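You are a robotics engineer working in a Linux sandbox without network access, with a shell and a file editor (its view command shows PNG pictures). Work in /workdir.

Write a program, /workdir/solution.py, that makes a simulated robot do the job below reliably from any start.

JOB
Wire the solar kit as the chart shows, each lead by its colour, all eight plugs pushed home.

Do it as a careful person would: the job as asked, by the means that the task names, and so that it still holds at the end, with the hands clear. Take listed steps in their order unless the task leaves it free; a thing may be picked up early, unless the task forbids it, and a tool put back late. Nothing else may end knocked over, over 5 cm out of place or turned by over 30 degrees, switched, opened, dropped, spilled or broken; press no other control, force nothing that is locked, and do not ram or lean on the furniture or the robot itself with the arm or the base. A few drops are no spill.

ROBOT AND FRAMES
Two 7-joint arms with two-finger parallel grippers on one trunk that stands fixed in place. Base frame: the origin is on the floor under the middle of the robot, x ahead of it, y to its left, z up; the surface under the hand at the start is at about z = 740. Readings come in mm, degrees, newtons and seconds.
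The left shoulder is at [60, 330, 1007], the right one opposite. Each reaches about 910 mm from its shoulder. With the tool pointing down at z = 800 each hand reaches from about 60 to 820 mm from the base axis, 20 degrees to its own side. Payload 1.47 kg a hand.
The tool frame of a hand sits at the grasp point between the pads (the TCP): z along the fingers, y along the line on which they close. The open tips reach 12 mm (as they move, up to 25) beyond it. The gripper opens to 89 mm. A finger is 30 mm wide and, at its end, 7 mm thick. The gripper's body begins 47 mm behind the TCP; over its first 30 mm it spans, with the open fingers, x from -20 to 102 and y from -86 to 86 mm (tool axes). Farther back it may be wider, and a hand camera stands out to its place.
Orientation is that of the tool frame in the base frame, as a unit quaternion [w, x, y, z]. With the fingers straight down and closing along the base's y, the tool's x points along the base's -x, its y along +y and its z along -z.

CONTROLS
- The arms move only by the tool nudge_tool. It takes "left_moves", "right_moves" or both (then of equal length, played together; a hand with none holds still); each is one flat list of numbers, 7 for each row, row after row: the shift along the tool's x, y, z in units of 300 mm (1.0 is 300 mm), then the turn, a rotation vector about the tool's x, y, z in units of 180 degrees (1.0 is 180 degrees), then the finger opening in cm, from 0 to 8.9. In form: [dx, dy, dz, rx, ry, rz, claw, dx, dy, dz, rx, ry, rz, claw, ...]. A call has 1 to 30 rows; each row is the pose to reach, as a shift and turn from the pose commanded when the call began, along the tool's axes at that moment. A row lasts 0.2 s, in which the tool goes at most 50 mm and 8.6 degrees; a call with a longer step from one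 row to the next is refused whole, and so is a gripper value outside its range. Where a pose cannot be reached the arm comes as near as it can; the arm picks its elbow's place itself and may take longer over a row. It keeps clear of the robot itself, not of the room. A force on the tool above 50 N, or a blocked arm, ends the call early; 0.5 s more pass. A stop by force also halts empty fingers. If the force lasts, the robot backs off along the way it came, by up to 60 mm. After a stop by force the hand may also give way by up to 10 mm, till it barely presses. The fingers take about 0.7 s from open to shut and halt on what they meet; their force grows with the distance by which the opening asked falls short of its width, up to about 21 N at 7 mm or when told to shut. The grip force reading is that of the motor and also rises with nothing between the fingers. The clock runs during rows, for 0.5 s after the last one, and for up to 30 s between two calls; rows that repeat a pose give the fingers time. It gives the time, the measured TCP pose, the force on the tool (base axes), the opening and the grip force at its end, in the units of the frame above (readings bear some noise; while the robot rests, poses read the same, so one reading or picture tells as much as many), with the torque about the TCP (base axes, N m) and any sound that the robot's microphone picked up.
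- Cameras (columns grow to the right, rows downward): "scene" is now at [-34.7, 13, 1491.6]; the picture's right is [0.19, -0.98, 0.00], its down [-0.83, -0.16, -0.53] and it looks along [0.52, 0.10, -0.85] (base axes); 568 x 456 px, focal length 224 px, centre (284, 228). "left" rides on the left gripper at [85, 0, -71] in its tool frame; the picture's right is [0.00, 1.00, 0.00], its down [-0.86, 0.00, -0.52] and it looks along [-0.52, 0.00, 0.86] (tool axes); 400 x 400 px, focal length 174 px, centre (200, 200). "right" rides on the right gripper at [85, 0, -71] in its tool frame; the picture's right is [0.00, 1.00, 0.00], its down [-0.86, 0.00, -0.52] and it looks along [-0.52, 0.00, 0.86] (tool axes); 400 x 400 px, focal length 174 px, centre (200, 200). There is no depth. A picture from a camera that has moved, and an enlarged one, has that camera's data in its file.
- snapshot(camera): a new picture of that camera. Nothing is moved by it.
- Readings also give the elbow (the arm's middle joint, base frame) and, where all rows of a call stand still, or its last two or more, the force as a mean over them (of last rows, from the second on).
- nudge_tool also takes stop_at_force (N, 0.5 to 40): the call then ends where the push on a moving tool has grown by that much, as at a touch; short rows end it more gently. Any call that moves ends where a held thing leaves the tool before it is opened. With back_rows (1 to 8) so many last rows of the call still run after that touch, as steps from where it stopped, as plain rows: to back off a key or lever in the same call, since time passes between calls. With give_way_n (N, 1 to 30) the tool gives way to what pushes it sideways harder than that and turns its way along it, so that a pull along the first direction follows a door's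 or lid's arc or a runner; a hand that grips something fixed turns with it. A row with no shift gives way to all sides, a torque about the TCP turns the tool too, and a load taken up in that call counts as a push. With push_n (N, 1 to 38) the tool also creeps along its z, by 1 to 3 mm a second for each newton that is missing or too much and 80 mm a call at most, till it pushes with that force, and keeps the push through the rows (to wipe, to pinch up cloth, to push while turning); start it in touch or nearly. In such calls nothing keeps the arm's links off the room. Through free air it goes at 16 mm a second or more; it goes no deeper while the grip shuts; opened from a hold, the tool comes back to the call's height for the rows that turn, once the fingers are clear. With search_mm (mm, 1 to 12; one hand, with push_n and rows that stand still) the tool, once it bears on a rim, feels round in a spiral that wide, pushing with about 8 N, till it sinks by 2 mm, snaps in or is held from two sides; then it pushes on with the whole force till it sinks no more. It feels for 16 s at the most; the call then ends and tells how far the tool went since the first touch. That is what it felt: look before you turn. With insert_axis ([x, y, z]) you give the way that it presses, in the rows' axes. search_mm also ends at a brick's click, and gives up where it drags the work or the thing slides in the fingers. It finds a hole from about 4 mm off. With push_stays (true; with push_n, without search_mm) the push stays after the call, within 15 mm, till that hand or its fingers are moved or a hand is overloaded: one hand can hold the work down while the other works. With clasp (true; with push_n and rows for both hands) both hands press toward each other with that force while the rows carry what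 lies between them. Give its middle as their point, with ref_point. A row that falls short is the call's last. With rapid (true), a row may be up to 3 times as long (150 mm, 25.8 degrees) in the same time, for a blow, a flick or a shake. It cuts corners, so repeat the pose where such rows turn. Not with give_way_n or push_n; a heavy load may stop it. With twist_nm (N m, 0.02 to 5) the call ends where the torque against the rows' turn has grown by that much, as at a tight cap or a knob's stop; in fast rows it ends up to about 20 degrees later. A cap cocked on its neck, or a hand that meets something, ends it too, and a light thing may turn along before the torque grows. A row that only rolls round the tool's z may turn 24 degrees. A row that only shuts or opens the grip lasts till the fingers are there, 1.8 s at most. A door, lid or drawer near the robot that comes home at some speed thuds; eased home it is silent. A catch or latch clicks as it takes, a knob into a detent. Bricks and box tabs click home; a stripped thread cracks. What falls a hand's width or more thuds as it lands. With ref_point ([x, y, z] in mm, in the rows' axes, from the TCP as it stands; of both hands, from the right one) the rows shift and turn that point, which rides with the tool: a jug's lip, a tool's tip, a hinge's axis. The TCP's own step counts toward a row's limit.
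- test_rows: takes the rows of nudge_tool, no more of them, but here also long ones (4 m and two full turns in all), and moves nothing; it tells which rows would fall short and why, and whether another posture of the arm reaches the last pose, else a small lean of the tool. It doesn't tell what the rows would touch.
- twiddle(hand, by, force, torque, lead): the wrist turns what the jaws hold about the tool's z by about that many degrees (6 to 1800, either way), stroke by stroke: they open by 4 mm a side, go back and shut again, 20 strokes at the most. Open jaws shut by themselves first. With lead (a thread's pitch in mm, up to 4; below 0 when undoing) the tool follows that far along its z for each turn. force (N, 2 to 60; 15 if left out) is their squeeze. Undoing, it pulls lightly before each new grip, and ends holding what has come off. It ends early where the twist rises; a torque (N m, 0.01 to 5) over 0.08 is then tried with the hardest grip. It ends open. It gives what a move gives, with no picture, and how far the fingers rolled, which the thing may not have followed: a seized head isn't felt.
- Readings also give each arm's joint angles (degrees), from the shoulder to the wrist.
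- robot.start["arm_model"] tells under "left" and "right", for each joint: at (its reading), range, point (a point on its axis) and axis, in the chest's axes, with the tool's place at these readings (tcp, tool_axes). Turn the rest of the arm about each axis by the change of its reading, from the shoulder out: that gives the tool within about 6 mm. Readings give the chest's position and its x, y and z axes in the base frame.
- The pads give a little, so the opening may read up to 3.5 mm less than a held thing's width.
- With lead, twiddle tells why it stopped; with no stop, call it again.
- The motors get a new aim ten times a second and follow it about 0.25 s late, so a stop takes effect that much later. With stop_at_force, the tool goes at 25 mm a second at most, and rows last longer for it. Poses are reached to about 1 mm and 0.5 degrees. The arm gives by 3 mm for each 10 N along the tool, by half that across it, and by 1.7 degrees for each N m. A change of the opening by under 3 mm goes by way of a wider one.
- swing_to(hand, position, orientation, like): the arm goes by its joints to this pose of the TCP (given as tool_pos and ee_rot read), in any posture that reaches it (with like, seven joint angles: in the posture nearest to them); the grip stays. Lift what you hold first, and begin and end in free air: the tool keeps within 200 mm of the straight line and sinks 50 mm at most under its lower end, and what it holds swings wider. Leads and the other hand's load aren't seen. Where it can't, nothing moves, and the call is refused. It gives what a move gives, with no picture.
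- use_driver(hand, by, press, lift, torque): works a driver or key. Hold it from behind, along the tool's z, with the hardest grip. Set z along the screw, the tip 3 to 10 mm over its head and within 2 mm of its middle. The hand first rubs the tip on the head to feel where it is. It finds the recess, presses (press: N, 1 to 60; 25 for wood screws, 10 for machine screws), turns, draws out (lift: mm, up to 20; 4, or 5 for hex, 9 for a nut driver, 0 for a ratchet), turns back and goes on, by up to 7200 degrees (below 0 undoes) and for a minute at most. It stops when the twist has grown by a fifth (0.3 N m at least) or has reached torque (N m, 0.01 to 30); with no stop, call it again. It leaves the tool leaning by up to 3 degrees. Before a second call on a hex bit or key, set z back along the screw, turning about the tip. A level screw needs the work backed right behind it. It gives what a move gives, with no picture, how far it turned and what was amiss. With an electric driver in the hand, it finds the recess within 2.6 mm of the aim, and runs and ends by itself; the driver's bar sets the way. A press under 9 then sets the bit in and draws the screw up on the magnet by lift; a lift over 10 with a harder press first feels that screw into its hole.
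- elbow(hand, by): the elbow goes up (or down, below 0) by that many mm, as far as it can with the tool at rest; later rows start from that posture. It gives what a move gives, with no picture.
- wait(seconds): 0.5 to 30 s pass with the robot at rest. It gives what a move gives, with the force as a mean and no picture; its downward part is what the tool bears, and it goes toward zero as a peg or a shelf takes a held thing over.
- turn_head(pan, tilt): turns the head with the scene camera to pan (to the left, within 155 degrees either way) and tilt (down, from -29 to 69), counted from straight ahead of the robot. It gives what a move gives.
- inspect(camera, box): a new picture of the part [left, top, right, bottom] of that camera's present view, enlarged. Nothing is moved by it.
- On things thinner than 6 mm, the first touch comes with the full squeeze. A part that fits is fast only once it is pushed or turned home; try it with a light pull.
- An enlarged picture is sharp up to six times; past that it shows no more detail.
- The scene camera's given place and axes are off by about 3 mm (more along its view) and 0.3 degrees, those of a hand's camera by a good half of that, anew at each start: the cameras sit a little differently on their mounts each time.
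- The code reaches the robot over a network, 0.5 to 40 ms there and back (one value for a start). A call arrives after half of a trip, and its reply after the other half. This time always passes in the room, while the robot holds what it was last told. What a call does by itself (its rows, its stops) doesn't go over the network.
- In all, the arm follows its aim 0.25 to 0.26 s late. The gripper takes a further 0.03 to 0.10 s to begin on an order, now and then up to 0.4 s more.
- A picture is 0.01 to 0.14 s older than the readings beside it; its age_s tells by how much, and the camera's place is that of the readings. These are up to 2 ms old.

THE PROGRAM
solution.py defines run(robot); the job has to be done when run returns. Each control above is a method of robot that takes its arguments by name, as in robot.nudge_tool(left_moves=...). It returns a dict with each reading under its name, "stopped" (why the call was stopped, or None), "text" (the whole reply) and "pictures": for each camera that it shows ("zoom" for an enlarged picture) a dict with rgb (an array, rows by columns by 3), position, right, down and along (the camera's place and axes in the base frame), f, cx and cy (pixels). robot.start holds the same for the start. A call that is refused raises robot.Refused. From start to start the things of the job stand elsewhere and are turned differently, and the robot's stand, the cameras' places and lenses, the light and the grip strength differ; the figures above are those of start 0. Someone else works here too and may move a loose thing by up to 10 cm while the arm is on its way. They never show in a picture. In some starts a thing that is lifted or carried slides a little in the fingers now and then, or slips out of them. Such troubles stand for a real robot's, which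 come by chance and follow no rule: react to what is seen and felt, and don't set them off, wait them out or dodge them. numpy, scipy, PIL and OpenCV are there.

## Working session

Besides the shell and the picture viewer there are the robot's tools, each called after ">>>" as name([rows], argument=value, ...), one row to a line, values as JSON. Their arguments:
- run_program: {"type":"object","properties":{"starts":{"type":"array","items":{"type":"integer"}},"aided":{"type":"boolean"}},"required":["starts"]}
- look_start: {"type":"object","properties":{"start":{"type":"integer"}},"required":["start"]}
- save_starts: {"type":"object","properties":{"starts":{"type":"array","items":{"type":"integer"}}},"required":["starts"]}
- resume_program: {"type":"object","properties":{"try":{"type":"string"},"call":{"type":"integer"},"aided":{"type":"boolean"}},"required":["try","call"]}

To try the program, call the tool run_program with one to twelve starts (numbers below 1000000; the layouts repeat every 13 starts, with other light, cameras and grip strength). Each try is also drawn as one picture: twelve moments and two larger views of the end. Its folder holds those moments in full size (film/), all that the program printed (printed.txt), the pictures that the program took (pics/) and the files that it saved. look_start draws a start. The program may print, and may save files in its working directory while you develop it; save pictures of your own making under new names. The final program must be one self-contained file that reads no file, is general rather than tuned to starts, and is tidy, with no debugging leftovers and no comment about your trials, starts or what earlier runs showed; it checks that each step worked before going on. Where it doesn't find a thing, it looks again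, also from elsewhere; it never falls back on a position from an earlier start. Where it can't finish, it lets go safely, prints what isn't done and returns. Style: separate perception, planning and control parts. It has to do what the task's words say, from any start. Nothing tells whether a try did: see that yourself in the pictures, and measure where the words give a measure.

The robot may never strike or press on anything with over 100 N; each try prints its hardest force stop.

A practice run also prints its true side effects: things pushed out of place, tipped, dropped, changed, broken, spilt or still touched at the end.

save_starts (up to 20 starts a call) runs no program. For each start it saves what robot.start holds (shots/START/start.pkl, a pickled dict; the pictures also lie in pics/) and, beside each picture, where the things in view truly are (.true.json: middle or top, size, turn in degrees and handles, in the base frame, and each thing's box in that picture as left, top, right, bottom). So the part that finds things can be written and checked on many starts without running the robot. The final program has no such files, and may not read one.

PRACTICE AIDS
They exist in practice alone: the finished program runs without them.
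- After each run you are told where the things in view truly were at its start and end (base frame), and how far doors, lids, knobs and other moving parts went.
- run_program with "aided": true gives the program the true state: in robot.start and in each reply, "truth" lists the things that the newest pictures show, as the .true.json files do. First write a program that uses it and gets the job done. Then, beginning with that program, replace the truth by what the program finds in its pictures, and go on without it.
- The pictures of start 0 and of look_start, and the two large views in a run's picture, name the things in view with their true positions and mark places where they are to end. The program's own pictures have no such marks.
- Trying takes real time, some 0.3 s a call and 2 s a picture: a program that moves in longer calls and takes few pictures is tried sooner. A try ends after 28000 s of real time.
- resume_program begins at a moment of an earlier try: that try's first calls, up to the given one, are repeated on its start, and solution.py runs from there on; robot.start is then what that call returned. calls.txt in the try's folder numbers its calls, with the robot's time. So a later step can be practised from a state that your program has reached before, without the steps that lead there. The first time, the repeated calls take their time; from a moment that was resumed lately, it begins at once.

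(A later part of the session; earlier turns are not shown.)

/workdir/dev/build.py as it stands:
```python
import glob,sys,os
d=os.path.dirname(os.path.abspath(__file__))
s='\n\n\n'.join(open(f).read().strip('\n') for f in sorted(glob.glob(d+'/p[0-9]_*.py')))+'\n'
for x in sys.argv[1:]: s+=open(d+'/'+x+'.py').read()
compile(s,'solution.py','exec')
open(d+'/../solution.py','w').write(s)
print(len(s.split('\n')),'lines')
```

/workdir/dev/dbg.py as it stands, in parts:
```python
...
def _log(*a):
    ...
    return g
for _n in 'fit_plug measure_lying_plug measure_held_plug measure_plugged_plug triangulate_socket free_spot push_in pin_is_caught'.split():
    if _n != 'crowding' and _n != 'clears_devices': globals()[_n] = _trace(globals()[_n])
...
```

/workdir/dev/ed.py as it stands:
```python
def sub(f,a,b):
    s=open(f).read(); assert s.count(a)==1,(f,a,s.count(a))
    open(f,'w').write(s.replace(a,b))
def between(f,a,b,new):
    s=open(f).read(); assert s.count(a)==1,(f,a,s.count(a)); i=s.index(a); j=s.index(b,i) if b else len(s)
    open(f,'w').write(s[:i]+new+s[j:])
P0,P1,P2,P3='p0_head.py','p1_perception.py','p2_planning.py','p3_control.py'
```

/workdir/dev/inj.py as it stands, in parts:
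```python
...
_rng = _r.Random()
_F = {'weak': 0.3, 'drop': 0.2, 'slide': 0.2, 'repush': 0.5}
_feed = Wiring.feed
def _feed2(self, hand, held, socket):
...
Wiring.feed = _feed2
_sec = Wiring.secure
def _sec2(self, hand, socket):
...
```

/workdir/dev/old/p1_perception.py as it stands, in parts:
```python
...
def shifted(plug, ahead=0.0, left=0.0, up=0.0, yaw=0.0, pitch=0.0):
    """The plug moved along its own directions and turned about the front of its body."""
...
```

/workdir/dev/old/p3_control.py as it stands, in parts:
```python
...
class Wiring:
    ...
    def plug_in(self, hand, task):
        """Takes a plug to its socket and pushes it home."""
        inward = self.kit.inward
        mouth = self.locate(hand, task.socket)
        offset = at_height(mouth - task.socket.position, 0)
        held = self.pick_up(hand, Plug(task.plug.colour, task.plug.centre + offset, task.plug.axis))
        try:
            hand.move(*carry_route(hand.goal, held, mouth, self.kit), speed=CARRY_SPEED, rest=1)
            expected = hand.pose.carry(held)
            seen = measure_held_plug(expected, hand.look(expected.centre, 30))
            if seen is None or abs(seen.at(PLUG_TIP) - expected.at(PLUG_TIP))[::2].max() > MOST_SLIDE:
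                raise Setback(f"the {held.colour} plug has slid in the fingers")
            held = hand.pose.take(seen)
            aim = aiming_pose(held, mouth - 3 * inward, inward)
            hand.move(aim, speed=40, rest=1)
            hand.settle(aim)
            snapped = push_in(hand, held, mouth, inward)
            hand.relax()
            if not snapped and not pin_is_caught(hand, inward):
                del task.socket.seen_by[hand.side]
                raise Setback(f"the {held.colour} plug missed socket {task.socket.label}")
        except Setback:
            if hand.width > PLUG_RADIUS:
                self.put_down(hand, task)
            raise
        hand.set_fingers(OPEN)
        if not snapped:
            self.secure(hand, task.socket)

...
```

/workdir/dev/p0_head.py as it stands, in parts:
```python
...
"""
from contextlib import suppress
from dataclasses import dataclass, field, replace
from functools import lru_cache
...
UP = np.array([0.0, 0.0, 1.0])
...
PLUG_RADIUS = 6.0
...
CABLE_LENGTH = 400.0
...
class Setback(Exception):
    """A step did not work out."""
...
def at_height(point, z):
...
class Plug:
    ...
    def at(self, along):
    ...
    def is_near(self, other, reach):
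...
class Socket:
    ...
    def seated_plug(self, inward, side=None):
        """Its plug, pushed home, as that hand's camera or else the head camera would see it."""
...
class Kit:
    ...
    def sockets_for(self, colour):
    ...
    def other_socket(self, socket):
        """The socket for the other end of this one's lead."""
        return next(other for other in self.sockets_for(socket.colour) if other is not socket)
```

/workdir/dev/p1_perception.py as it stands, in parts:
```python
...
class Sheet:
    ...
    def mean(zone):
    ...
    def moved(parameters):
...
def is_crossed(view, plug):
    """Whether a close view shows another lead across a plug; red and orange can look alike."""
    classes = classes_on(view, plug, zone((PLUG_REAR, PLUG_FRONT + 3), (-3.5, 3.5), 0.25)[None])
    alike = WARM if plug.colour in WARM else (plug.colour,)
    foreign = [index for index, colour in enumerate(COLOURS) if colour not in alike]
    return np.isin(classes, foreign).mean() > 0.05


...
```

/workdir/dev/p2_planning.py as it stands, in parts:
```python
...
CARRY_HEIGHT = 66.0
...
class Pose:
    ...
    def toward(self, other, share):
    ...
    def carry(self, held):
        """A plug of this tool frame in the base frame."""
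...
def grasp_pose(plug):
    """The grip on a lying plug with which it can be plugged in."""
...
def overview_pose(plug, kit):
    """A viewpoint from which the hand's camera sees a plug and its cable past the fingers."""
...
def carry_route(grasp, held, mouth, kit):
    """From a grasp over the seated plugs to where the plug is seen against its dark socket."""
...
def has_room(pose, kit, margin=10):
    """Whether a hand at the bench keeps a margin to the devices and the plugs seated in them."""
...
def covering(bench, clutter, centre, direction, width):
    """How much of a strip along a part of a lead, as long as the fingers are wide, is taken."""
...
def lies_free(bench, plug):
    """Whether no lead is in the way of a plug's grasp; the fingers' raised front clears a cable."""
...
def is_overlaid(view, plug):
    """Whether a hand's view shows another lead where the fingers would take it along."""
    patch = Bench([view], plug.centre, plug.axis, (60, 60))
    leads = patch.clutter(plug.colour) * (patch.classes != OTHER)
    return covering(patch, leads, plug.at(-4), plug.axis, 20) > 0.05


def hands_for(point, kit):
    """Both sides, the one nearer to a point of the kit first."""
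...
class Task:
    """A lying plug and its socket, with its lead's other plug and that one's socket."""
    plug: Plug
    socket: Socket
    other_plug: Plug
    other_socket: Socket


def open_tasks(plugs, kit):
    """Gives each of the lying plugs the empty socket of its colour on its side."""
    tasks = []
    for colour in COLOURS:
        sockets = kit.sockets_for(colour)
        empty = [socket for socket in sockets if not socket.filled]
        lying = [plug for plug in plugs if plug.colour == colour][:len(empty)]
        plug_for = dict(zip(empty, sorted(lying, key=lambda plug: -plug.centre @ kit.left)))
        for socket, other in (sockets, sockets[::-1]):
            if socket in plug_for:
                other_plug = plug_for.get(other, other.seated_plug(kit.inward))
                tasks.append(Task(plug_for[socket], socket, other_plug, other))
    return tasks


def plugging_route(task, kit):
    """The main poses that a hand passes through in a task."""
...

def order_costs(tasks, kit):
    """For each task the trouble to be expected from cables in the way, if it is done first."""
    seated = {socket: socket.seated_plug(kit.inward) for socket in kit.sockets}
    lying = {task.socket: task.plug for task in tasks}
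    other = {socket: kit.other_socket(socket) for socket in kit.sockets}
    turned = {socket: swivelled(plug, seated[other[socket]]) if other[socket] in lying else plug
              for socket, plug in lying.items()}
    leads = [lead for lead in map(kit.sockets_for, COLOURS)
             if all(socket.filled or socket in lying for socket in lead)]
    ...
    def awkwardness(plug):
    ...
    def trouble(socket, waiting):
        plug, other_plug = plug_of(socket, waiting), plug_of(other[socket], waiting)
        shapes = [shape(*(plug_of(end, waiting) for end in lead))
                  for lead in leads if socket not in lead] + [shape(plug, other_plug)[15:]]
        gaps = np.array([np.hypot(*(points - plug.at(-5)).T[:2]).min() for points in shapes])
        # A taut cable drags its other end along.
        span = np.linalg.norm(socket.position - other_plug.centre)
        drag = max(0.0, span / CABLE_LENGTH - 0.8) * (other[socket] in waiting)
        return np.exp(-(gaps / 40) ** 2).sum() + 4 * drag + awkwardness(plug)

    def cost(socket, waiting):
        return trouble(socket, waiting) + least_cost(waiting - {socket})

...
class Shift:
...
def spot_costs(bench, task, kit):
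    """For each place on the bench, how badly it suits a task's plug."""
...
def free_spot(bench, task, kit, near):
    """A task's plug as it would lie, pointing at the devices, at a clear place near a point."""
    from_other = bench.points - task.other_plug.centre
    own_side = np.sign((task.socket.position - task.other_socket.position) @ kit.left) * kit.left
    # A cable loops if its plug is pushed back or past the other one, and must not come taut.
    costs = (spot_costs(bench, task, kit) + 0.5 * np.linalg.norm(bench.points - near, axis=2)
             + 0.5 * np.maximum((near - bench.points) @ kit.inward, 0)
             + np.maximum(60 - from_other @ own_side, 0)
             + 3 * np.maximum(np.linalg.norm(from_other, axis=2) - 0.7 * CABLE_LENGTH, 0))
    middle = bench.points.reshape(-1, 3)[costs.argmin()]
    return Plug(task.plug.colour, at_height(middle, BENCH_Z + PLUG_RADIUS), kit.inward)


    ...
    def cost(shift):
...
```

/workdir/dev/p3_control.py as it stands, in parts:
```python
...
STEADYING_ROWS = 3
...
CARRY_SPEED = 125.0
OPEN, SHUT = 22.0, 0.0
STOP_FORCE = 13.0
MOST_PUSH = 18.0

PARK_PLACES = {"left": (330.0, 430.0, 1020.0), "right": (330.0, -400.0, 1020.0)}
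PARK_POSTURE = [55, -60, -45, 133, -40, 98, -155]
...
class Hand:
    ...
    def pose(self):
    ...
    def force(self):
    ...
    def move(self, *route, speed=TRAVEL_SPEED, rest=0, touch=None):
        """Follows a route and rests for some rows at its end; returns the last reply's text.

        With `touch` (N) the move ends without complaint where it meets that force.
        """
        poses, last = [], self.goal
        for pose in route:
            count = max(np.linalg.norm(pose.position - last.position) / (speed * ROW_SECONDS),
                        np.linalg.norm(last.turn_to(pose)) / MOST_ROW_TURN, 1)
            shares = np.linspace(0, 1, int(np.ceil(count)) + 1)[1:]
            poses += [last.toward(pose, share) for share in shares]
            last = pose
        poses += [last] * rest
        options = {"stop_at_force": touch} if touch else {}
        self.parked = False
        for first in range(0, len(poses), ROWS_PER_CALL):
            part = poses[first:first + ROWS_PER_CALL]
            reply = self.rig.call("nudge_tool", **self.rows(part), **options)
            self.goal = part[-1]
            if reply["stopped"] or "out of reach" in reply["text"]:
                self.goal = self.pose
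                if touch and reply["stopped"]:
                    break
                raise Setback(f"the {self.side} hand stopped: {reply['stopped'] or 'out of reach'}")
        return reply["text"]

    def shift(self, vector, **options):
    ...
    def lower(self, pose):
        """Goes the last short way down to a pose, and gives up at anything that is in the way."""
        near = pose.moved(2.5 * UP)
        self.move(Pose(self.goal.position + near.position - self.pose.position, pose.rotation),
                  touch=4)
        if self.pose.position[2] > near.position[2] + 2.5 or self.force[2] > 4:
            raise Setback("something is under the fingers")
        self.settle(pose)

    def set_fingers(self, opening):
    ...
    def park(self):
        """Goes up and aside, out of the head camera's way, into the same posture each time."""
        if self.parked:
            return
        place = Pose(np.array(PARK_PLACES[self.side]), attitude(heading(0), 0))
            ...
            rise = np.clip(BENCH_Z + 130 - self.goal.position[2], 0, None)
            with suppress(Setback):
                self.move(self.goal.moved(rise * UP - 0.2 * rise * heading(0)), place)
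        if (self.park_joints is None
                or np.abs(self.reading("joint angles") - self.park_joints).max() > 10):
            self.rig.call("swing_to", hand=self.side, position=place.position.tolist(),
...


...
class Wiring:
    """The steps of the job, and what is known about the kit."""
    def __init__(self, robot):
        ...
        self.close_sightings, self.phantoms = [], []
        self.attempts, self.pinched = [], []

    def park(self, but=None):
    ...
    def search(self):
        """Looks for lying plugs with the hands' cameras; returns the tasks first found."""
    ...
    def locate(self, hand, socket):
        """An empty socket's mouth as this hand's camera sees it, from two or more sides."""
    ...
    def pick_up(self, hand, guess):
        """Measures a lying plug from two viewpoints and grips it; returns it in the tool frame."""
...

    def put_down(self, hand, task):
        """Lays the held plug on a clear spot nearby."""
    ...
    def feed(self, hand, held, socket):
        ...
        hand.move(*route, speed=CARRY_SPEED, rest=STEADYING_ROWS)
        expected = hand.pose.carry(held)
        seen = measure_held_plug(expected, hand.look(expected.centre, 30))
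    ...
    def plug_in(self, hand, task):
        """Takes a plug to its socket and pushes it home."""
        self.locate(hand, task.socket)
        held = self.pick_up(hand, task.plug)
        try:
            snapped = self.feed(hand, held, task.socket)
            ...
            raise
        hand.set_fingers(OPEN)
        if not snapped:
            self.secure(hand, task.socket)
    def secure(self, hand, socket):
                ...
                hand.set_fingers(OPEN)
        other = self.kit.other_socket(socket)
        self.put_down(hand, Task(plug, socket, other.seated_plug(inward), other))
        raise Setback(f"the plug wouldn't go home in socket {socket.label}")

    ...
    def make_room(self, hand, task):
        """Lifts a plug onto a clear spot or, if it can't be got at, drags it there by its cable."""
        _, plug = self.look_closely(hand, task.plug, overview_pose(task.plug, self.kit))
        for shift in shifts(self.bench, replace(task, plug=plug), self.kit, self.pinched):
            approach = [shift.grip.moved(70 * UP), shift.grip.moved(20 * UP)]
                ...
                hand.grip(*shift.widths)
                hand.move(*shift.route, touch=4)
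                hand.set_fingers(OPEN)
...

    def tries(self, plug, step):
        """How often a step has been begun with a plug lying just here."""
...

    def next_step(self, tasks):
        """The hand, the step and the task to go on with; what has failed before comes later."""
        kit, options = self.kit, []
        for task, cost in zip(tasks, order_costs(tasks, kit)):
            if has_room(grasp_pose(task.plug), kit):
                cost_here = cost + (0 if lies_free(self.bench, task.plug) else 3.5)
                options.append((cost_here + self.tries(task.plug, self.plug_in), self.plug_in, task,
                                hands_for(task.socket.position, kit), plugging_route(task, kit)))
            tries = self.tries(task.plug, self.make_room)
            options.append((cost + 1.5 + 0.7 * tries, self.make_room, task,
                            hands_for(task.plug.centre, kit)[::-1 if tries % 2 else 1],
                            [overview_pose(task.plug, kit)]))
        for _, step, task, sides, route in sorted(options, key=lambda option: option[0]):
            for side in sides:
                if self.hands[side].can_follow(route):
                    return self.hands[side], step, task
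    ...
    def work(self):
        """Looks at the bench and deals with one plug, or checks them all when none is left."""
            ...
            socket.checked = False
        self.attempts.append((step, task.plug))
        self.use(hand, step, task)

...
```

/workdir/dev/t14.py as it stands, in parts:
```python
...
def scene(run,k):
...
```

View /workdir/v.png

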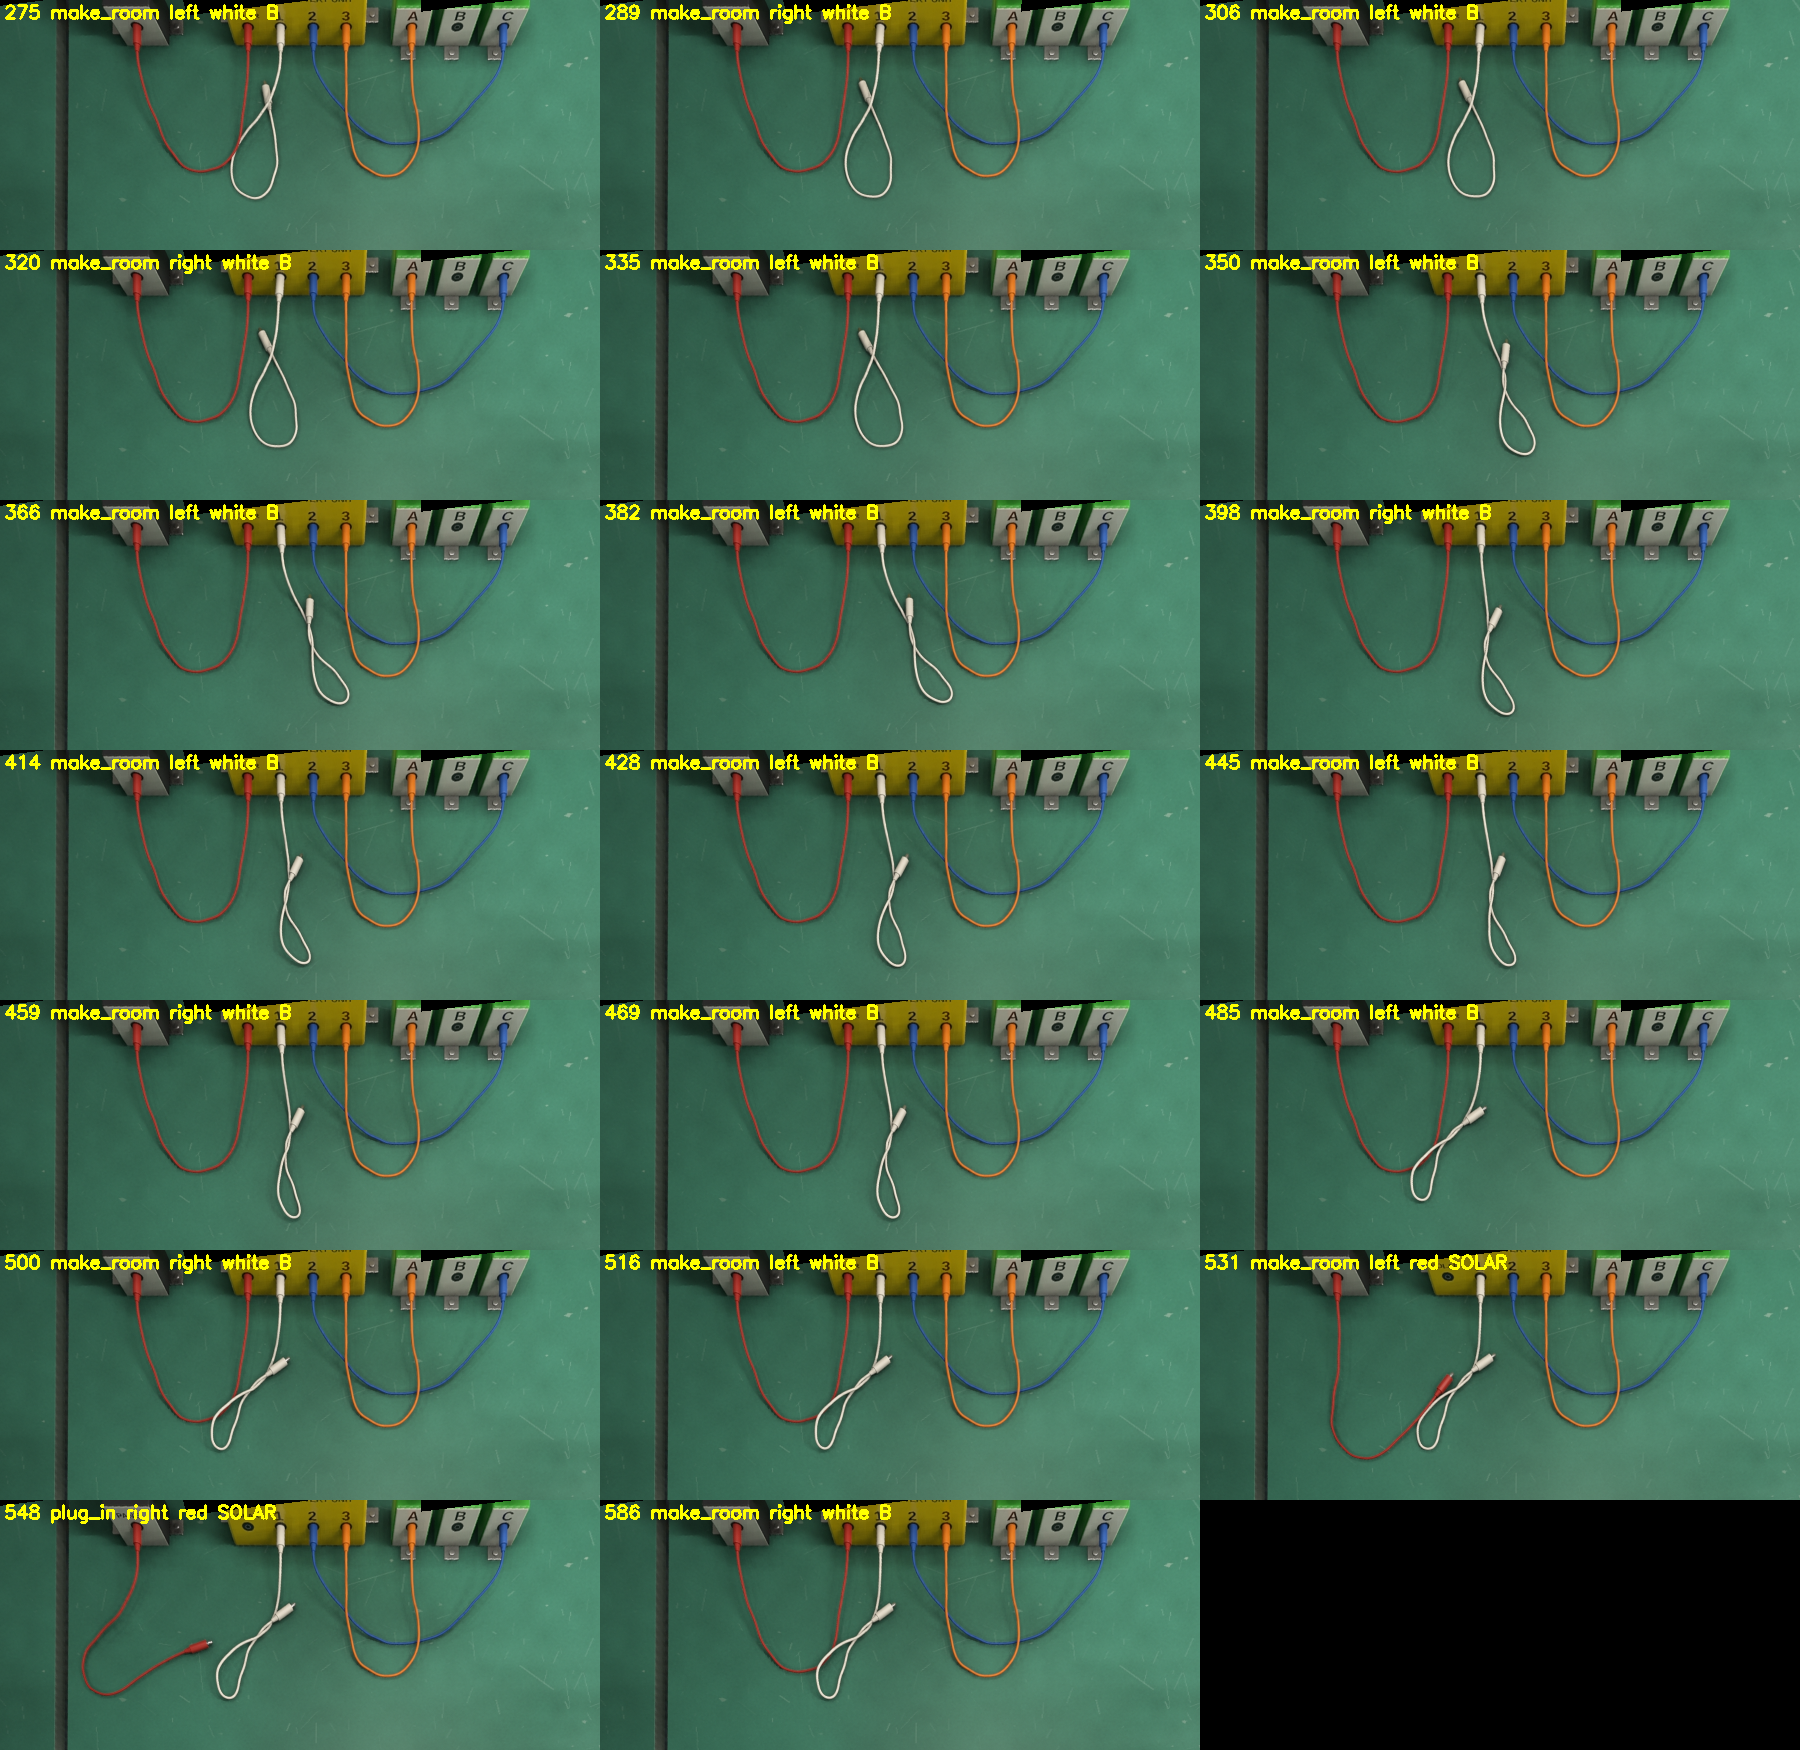

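```bash
cd /workdir/dev; cat > /tmp/e2.py <<'E'
import sys; sys.path.insert(0,'.')
from ed import *
sub(P0,'''        return next(other for other in self.sockets_for(socket.colour) if other is not socket)
''','''        return next(other for other in self.sockets_for(socket.colour) if other is not socket)

    def own_side(self, socket):
        """The direction along the kit in which a socket lies from its lead's other socket."""
        return np.sign((socket.position - self.other_socket(socket).position) @ self.left) * self.left
''')
sub(P1,"np.isin(classes, foreign).mean() > 0.05","np.isin(classes, foreign).mean() > 0.03")
sub(P2,'''    return covering(patch, leads, plug.at(-4), plug.axis, 20) > 0.05
''','''    return is_crossed(view, plug) or covering(patch, leads, plug.at(-4), plug.axis, 20) > 0.05
''')
sub(P2,'''    """A lying plug and its socket, with its lead's other plug and that one's socket."""
    plug: Plug
    socket: Socket
    other_plug: Plug
    other_socket: Socket
''','''    """A lying plug and its socket, with its lead's other plug."""
    plug: Plug
    socket: Socket
    other_plug: Plug
''')
sub(P2,"Task(plug_for[socket], socket, other_plug, other)","Task(plug_for[socket], socket, other_plug)")
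sub(P2,'''def order_costs(tasks, kit):''','''def opening_cost(socket, other_plug, kit):
    """The trouble from filling a socket while its lead's other plug still lies on the bench."""
    span = socket.position - other_plug.centre
    drags_it = max(np.linalg.norm(span) / CABLE_LENGTH - 0.8, 0)
    crosses_it = np.clip(1 - span @ kit.own_side(socket) / 50, 0, 1.5)
    return 4 * (drags_it + crosses_it)


def order_costs(tasks, kit):''')
between(P2,'''        # A taut cable drags its other end along.''','''    def cost(socket, waiting):''','''        opening = opening_cost(socket, other_plug, kit) if other[socket] in waiting else 0
        half_done = sum(other[end] not in waiting for end in waiting - {socket})
        return np.exp(-(gaps / 40) ** 2).sum() + awkwardness(plug) + opening + 0.1 * half_done

''')
between(P2,'''    from_other = bench.points - task.other_plug.centre''','''    middle = bench.points.reshape''','''    from_other = bench.points - task.other_plug.centre
    distance = np.linalg.norm(bench.points - near, axis=2)
    # A cable loops if its plug is pushed back or past the other one, and must not come taut.
    costs = (spot_costs(bench, task, kit) + 0.5 * distance + 3 * np.maximum(35 - distance, 0)
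             + 0.5 * np.maximum((near - bench.points) @ kit.inward, 0)
             + 2 * np.maximum(60 - from_other @ kit.own_side(task.socket), 0)
             + 3 * np.maximum(np.linalg.norm(from_other, axis=2) - 0.7 * CABLE_LENGTH, 0))
''')
sub(P3,'''        other = self.kit.other_socket(socket)
        self.put_down(hand, Task(plug, socket, other.seated_plug(inward), other))
''','''        self.put_down(hand, Task(plug, socket, self.kit.other_socket(socket).seated_plug(inward)))
''')
E
python /tmp/e2.py; grep -n "other_socket" p*.py; cat > t19.py <<'E'
from t14 import *
# planned orders on first surveys
for d in sorted(glob.glob('../runs/01[13]_*'),key=lambda d:int(d.split('start')[1])%13):
    run=d.split('/')[-1]; L=open(d+'/log.txt').read()
    k=int(re.search(r'>> work.*\n#(\d+) inspect',L)[1])
    kit,B,T=scene(run,k); t0=time.time(); C=order_costs(T,kit)
    print(run,'%.2fs'%(time.time()-t0),' '.join('%s:%.1f(%.1f)%s'%(t.socket.label[0],c,opening_cost(t.socket,t.other_plug,kit),'' if lies_free(B,t.plug) else '*') for c,t in sorted(zip(C,T),key=lambda x:x[0])))
E
python t19.py
```

```text
p0_head.py:129:    def other_socket(self, socket):
p0_head.py:135:        return np.sign((socket.position - self.other_socket(socket).position) @ self.left) * self.left
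p2_planning.py:235:    other = {socket: kit.other_socket(socket) for socket in kit.sockets}
p3_control.py:413:        self.put_down(hand, Task(plug, socket, self.kit.other_socket(socket).seated_plug(inward)))
013_start26 0.07s 3:2.8(0.0) 1:2.8(0.0) S:2.8(0.0) P:2.9(0.0) B:3.2(0.0) C:3.9(0.6) 2:4.0(0.5) A:8.8(6.0)
011_start0 0.07s 3:2.8(0.0) 1:2.8(0.0) S:2.9(0.0) P:2.9(0.0) B:3.2(0.0) C:3.9(0.6) 2:4.1(0.5) A:8.8(6.0)
011_start1 0.07s 3:4.3(0.0) 2:5.0(0.0) C:5.0(0.0) S:5.2(0.0) B:5.5(0.7) P:6.7(1.4) A:8.0(2.6) 1:10.4(5.9)
013_start27 0.07s 3:4.4(0.0) 2:5.0(0.0) C:5.1(0.0) S:5.2(0.0) B:5.5(0.8) P:6.8(1.4) A:8.0(2.6) 1:10.3(5.9)
013_start28 0.07s 3:6.1(0.0) B:6.3(0.0) S:6.3(0.0) 1:6.3(0.0) C:6.5(0.7) P:7.1(2.1) 2:7.5(1.6) A:12.5(6.0)
011_start2 0.07s B:6.3(0.0) 3:6.3(0.0) 1:6.3(0.0) S:6.5(0.0) C:6.8(0.6) P:7.3(2.1) 2:7.9(1.8) A:12.8(6.0)
011_start3 0.07s B:3.1(0.0) C:3.1(0.5) 1:3.2(0.0) S:3.2(0.0) P:3.3(0.0) 2:3.7(1.0) 3:4.4(0.0) A:9.4(6.0)
013_start29 0.07s C:3.0(0.6) B:3.0(0.0) 1:3.1(0.0) S:3.1(0.0) P:3.2(0.0) 2:3.6(1.0) 3:4.3(0.0) A:9.3(6.0)
013_start30 0.07s 3:3.6(0.0) 1:3.8(0.0) P:4.0(0.0) C:4.6(0.9) S:4.6(0.0) B:6.2(0.1) 2:7.8(2.6) A:10.1(6.0)
011_start4 0.07s 3:3.6(0.0) 1:3.8(0.0) P:4.1(0.0) C:4.6(0.8) S:4.6(0.0) B:6.2(0.1) 2:7.8(2.6) A:10.2(6.0)
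013_start31 0.07s 2:3.4(0.0) C:4.1(0.0) B:4.2(0.3) S:4.2(0.0) 3:4.3(0.0) 1:5.0(2.7) P:8.0(3.1) A:10.1(6.0)
011_start5 0.07s 2:3.4(0.0) B:4.2(0.3) S:4.2(0.0) C:4.2(0.0) 3:4.3(0.0) 1:4.9(2.7) P:7.9(3.1) A:10.1(6.0)
013_start32 0.07s 2:2.3(0.0) P:2.6(0.0) S:2.6(0.0) 3:3.0(0.0) C:3.1(0.0) B:4.5(0.6) 1:6.2(3.5) A:9.1(6.0)
011_start7 0.07s P:2.3(0.0) S:2.3(0.0) B:2.6(0.0) 1:2.7(0.0) 2:2.9(0.0) 3:3.2(0.0) C:3.6(0.0) A:9.7(6.0)
013_start33 0.07s P:2.2(0.0) S:2.2(0.0) B:2.5(0.0) 1:2.6(0.0) 2:2.9(0.0) 3:3.1(0.0) C:3.7(0.0) A:9.6(6.0)
011_start8 0.07s 3:2.7(0.0) P:3.3(0.0) B:3.8(0.4) S:4.0(0.0) C:5.0(0.6) 1:5.4(2.2) A:5.4(2.0) 2:6.2(2.4)
013_start34 0.07s 3:2.7(0.0) P:3.3(0.0) B:3.9(0.3) S:4.0(0.0) C:5.2(0.6) 1:5.3(2.1) A:5.4(2.0) 2:6.3(2.5)
013_start35 0.08s 2:4.0(0.0) 3:4.1(0.0) B:4.5(0.9) S:4.8(0.0) C:6.1(0.0) P:6.2(1.3) 1:8.0(6.0) A:10.0(6.0)
011_start9 0.07s 2:3.9(0.0) 3:4.1(0.0) B:4.4(0.9) S:4.7(0.0) C:6.0(0.0) P:6.1(1.4) 1:7.9(6.0) A:10.0(6.0)
011_start10 0.07s 3:2.8(0.0) 1:3.0(0.0) P:3.1(0.0) S:3.1(0.0) B:3.6(0.0) C:4.1(0.9) 2:7.9(4.2) A:8.8(6.0)
013_start36 0.07s 3:2.8(0.0) 1:2.9(0.0) P:3.1(0.0) S:3.1(0.0) B:3.6(0.0) C:4.1(0.9) 2:7.9(4.2) A:8.7(6.0)
013_start37 0.07s 1:2.3(0.0) S:2.3(0.0) P:2.3(0.0) C:2.6(0.0) B:2.7(0.0) 2:2.8(0.0) 3:3.1(0.0) A:8.9(6.0)
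```

```bash
cd /workdir/dev; cat > /tmp/e3.py <<'E'
import sys; sys.path.insert(0,'.')
from ed import *
sub(P0,"from contextlib import suppress\n","from collections import Counter\nfrom contextlib import suppress\n")
sub(P3,'''        With `touch` (N) the move ends without complaint where it meets that force.
''','''        With `touch` (N) it goes slowly, and stops where it meets that force.
''')
sub(P3,'''                if touch and reply["stopped"]:
                    break
''','')
sub(P3,'''        self.move(Pose(self.goal.position + near.position - self.pose.position, pose.rotation),
                  touch=4)
''','''        with suppress(Setback):
            self.move(Pose(self.goal.position + near.position - self.pose.position, pose.rotation),
                      touch=4)
''')
between(P3,'''    def put_down(self, hand, task):''','''        expected = hand.pose.carry(held)''','''    def put_down(self, hand, pose):
        """Lays down the plug that the hand may hold, in this pose of the hand."""
        if hand.width < PLUG_RADIUS:
            return
        clear = hand.goal.moved(min(0, self.kit.distance(hand.goal.position) - 75) * self.kit.inward)
        high = Pose(at_height(clear.position, pose.position[2] + CARRY_HEIGHT), clear.rotation)
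        hand.move(clear, high, pose.moved(CARRY_HEIGHT * UP), pose.moved(15 * UP), speed=CARRY_SPEED)
        with suppress(Setback):
            hand.move(pose.moved(2 * UP), touch=3)

    def feed(self, hand, held, socket):
        """Measures the plug held before a socket and pushes it in; True if it has snapped."""
        inward, mouth = self.kit.inward, socket.seen_by[hand.side]
''')
between(P3,'''        self.locate(hand, task.socket)
        held = self.pick_up''','''        hand.set_fingers(OPEN)
        if not snapped:''','''        mouth = self.locate(hand, task.socket)
        held = self.pick_up(hand, task.plug)
        # If its cable catches on the way, the plug goes back to where it lay.
        refuge = hand.goal
        try:
            hand.move(*carry_route(hand.goal, held, mouth, self.kit), speed=CARRY_SPEED,
                      rest=STEADYING_ROWS, touch=CABLE_PULL)
            refuge = grasp_pose(free_spot(self.bench, task, self.kit, mouth))
            snapped = self.feed(hand, held, task.socket)
        except Setback:
            self.put_down(hand, refuge)
            raise
''')
sub(P3,'''        self.put_down(hand, Task(plug, socket, self.kit.other_socket(socket).seated_plug(inward)))
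''','''        task = Task(plug, socket, self.kit.other_socket(socket).seated_plug(inward))
        self.put_down(hand, grasp_pose(free_spot(self.bench, task, self.kit, socket.position)))
''')
sub(P3,"hand.move(*shift.route, touch=4)","hand.move(*shift.route, touch=CABLE_PULL)")
sub(P3,"MOST_PUSH = 18.0\n","MOST_PUSH = 18.0\nCABLE_PULL = 3.5\n")
sub(P3,"        self.attempts, self.pinched = [], []\n","        self.tried, self.pinched, self.shifted = [], [], Counter()\n")
between(P3,'''    def tries(self, plug, step):''','''        for _, step, task, sides, route in sorted''','''    def next_step(self, tasks):
        """The hand, the step and the task to go on with; what hasn't helped before comes later."""
        kit, options = self.kit, []
        for task, cost in zip(tasks, order_costs(tasks, kit)):
            fits = has_room(grasp_pose(task.plug), kit)
            free = fits and lies_free(self.bench, task.plug)
            if fits:
                tries = sum(task.plug.is_near(plug, 8) for plug in self.tried)
                options.append((cost + (0 if free else 2) + tries, self.plug_in, task,
                                hands_for(task.socket.position, kit), plugging_route(task, kit)))
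            tries = self.shifted[task.socket]
            options.append((cost + (1.5 if free else 0.3) + 0.7 * tries, self.make_room, task,
                            hands_for(task.plug.centre, kit)[::-1 if tries % 2 else 1],
                            [overview_pose(task.plug, kit)]))
''')
sub(P3,"        self.attempts.append((step, task.plug))\n","")
sub(P3,'''        """Takes a plug to its socket and pushes it home."""
''','''        """Takes a plug to its socket and pushes it home."""
        self.tried.append(task.plug)
        self.shifted[task.socket] = 0
''')
sub(P3,'''drags it there by its cable."""
''','''drags it there by its cable."""
        self.shifted[task.socket] += 1
''')
E
python /tmp/e3.py; python - <<'E'
s=open('inj.py').read()
a=s.index('_feed = Wiring.feed'); b=s.index('_sec = Wiring.secure')
s=s[:a]+'''_pick = Wiring.pick_up
def _pick2(self, hand, guess):
    held = _pick(self, hand, guess)
    x = _rng.random()
    if x < _F['weak']:
        _log('INJECT weak'); hand.set_fingers(8.5)
    elif x < _F['weak'] + _F['drop']:
        socket = next(t.socket for t in self._tasks if t.plug is guess)
        route = carry_route(hand.goal, held, socket.seen_by[hand.side], self.kit)
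        k = _rng.random()
        _log('INJECT drop', k)
        hand.move(route[0], route[0].toward(route[1], min(1, 1.3 * k)), speed=CARRY_SPEED)
        hand.set_fingers(OPEN)
        raise Setback('injected drop')
    elif x < _F['weak'] + _F['drop'] + _F['slide']:
        d = np.array([_rng.uniform(-5, 5), 0, _rng.uniform(-4, 4)]); a = _rng.uniform(-10, 10)
        _log('INJECT slide', d, a)
        R = Rotation.from_euler('y', a, degrees=True).as_matrix()
        held = Plug(held.colour, held.centre + d, R @ held.axis)
    return held
Wiring.pick_up = _pick2
_next = Wiring.next_step
def _next2(self, tasks):
    self._tasks = tasks
    return _next(self, tasks)
Wiring.next_step = _next2
'''+s[b:]
open('inj.py','w').write(s)
E
sed -i "s/ triangulate_socket free_spot / triangulate_socket /" dbg.py; python build.py dbg; sed -n '/def pick_up/,/def work/p' p3_control.py
```

```text
1630 lines
    def pick_up(self, hand, guess):
        """Measures a lying plug from two viewpoints and grips it; returns it in the tool frame."""
        first, found = self.look_closely(hand, guess, hover_pose(grasp_pose(guess), self.kit))
        plug = measure_lying_plug(found, [first]) if found.axis @ guess.axis > 0.9 else None
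        if plug is None:
            raise Setback(f"the {guess.colour} plug doesn't lie as it seemed to")
        hand.move(grasp_pose(plug).moved(20 * UP), speed=CARRY_SPEED, rest=STEADYING_ROWS)
        second = hand.look(plug.centre, 32)
        plug = measure_lying_plug(found, [first, second])
        if plug is None:
            raise Setback(f"the {guess.colour} plug has moved")
        if is_overlaid(second, plug) or not has_room(grasp_pose(plug), self.kit, margin=4):
            raise Setback(f"there is no room for the hand at the {guess.colour} plug")
        hand.lower(grasp_pose(plug))
        hand.grip(*PLUG_WIDTHS)
        return hand.pose.take(plug)

    def put_down(self, hand, pose):
        """Lays down the plug that the hand may hold, in this pose of the hand."""
        if hand.width < PLUG_RADIUS:
            return
        clear = hand.goal.moved(min(0, self.kit.distance(hand.goal.position) - 75) * self.kit.inward)
        high = Pose(at_height(clear.position, pose.position[2] + CARRY_HEIGHT), clear.rotation)
        hand.move(clear, high, pose.moved(CARRY_HEIGHT * UP), pose.moved(15 * UP), speed=CARRY_SPEED)
        with suppress(Setback):
            hand.move(pose.moved(2 * UP), touch=3)

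    def feed(self, hand, held, socket):
        """Measures the plug held before a socket and pushes it in; True if it has snapped."""
        inward, mouth = self.kit.inward, socket.seen_by[hand.side]
        expected = hand.pose.carry(held)
        seen = measure_held_plug(expected, hand.look(expected.centre, 30))
        if seen is None or abs(seen.at(PLUG_TIP) - expected.at(PLUG_TIP))[2] > MOST_SLIDE:
            raise Setback(f"the {held.colour} plug has slid in the fingers")
        held = hand.pose.take(seen)
        aim = aiming_pose(held, mouth - 3 * inward, inward)
        hand.move(aim, speed=40, rest=1)
        hand.settle(aim)
        snapped = push_in(hand, held, mouth, inward)
        hand.relax()
        if not snapped and not pin_is_caught(hand, inward):
            del socket.seen_by[hand.side]
            raise Setback(f"the {held.colour} plug missed socket {socket.label}")
        return snapped

    def plug_in(self, hand, task):
        """Takes a plug to its socket and pushes it home."""
        self.tried.append(task.plug)
        self.shifted[task.socket] = 0
        mouth = self.locate(hand, task.socket)
        held = self.pick_up(hand, task.plug)
        # If its cable catches on the way, the plug goes back to where it lay.
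        refuge = hand.goal
        try:
            hand.move(*carry_route(hand.goal, held, mouth, self.kit), speed=CARRY_SPEED,
                      rest=STEADYING_ROWS, touch=CABLE_PULL)
            refuge = grasp_pose(free_spot(self.bench, task, self.kit, mouth))
            snapped = self.feed(hand, held, task.socket)
        except Setback:
            self.put_down(hand, refuge)
            raise
        hand.set_fingers(OPEN)
        if not snapped:
            self.secure(hand, task.socket)

    def secure(self, hand, socket):
        """Measures how deep a plug sits in its socket, and pushes it home from behind if need be.

        A plug that won't go home is pulled out, to be plugged in anew.
        """
        inward = self.kit.inward
        for pushes_left in (2, 1, 0):
            plug, gap = self.look_into(hand, socket)
            if gap < (GOOD_GAP if pushes_left == 2 else MOST_GAP):
                socket.checked = True
                return
            pose = sleeve_pose(plug).moved((0 if pushes_left else 20) * plug.axis)
            hand.move(pose.moved(20 * UP), speed=CARRY_SPEED)
            hand.lower(pose)
            hand.grip(1, PLUG_WIDTHS[1])
            if pushes_left:
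                push_in(hand, hand.pose.take(plug), plug.at(PLUG_FRONT + gap), inward, slide=7)
                hand.relax()
                hand.set_fingers(OPEN)
        task = Task(plug, socket, self.kit.other_socket(socket).seated_plug(inward))
        self.put_down(hand, grasp_pose(free_spot(self.bench, task, self.kit, socket.position)))
        raise Setback(f"the plug wouldn't go home in socket {socket.label}")

    # ---- Making room ----

    def make_room(self, hand, task):
        """Lifts a plug onto a clear spot or, if it can't be got at, drags it there by its cable."""
        self.shifted[task.socket] += 1
        _, plug = self.look_closely(hand, task.plug, overview_pose(task.plug, self.kit))
        for shift in shifts(self.bench, replace(task, plug=plug), self.kit, self.pinched):
            approach = [shift.grip.moved(70 * UP), shift.grip.moved(20 * UP)]
            if hand.can_follow([*approach, shift.grip, *shift.route]):
                self.pinched.append(shift.grip.position)
                hand.move(*approach)
                hand.lower(shift.grip)
                hand.grip(*shift.widths)
                hand.move(*shift.route, touch=CABLE_PULL)
                hand.set_fingers(OPEN)
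                return
        raise Setback(f"the {hand.side} hand can't get at the {plug.colour} plug")

    # ---- Choosing the next step ----

    def next_step(self, tasks):
        """The hand, the step and the task to go on with; what hasn't helped before comes later."""
        kit, options = self.kit, []
        for task, cost in zip(tasks, order_costs(tasks, kit)):
            fits = has_room(grasp_pose(task.plug), kit)
            free = fits and lies_free(self.bench, task.plug)
            if fits:
                tries = sum(task.plug.is_near(plug, 8) for plug in self.tried)
                options.append((cost + (0 if free else 2) + tries, self.plug_in, task,
                                hands_for(task.socket.position, kit), plugging_route(task, kit)))
            tries = self.shifted[task.socket]
            options.append((cost + (1.5 if free else 0.3) + 0.7 * tries, self.make_room, task,
                            hands_for(task.plug.centre, kit)[::-1 if tries % 2 else 1],
                            [overview_pose(task.plug, kit)]))
        for _, step, task, sides, route in sorted(options, key=lambda option: option[0]):
            for side in sides:
                if self.hands[side].can_follow(route):
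                    return self.hands[side], step, task
        raise Setback("no loose plug can be reached")

    def work(self):
```

```bash
cd /workdir/dev; python - <<'E'
from ed import *
sub(P3,'''        high = Pose(at_height(clear.position, pose.position[2] + CARRY_HEIGHT), clear.rotation)
        hand.move(clear, high, pose.moved(CARRY_HEIGHT * UP), pose.moved(15 * UP), speed=CARRY_SPEED)
''','''        rise = min(CARRY_HEIGHT, 15 + np.hypot(*(pose.position - clear.position)[:2]))
        high = Pose(at_height(clear.position, pose.position[2] + rise), clear.rotation)
        hand.move(clear, high, pose.moved(rise * UP), pose.moved(15 * UP), speed=CARRY_SPEED)
''')
import random
random.seed(5)
print([13*random.randrange(10,70000)+k for k in range(13)])
E
python build.py dbg
```

```text
[435383, 611040, 903281, 49546, 793524, 424494, 88484, 267391, 193032, 633642, 799393, 420275, 648920]
1631 lines
```

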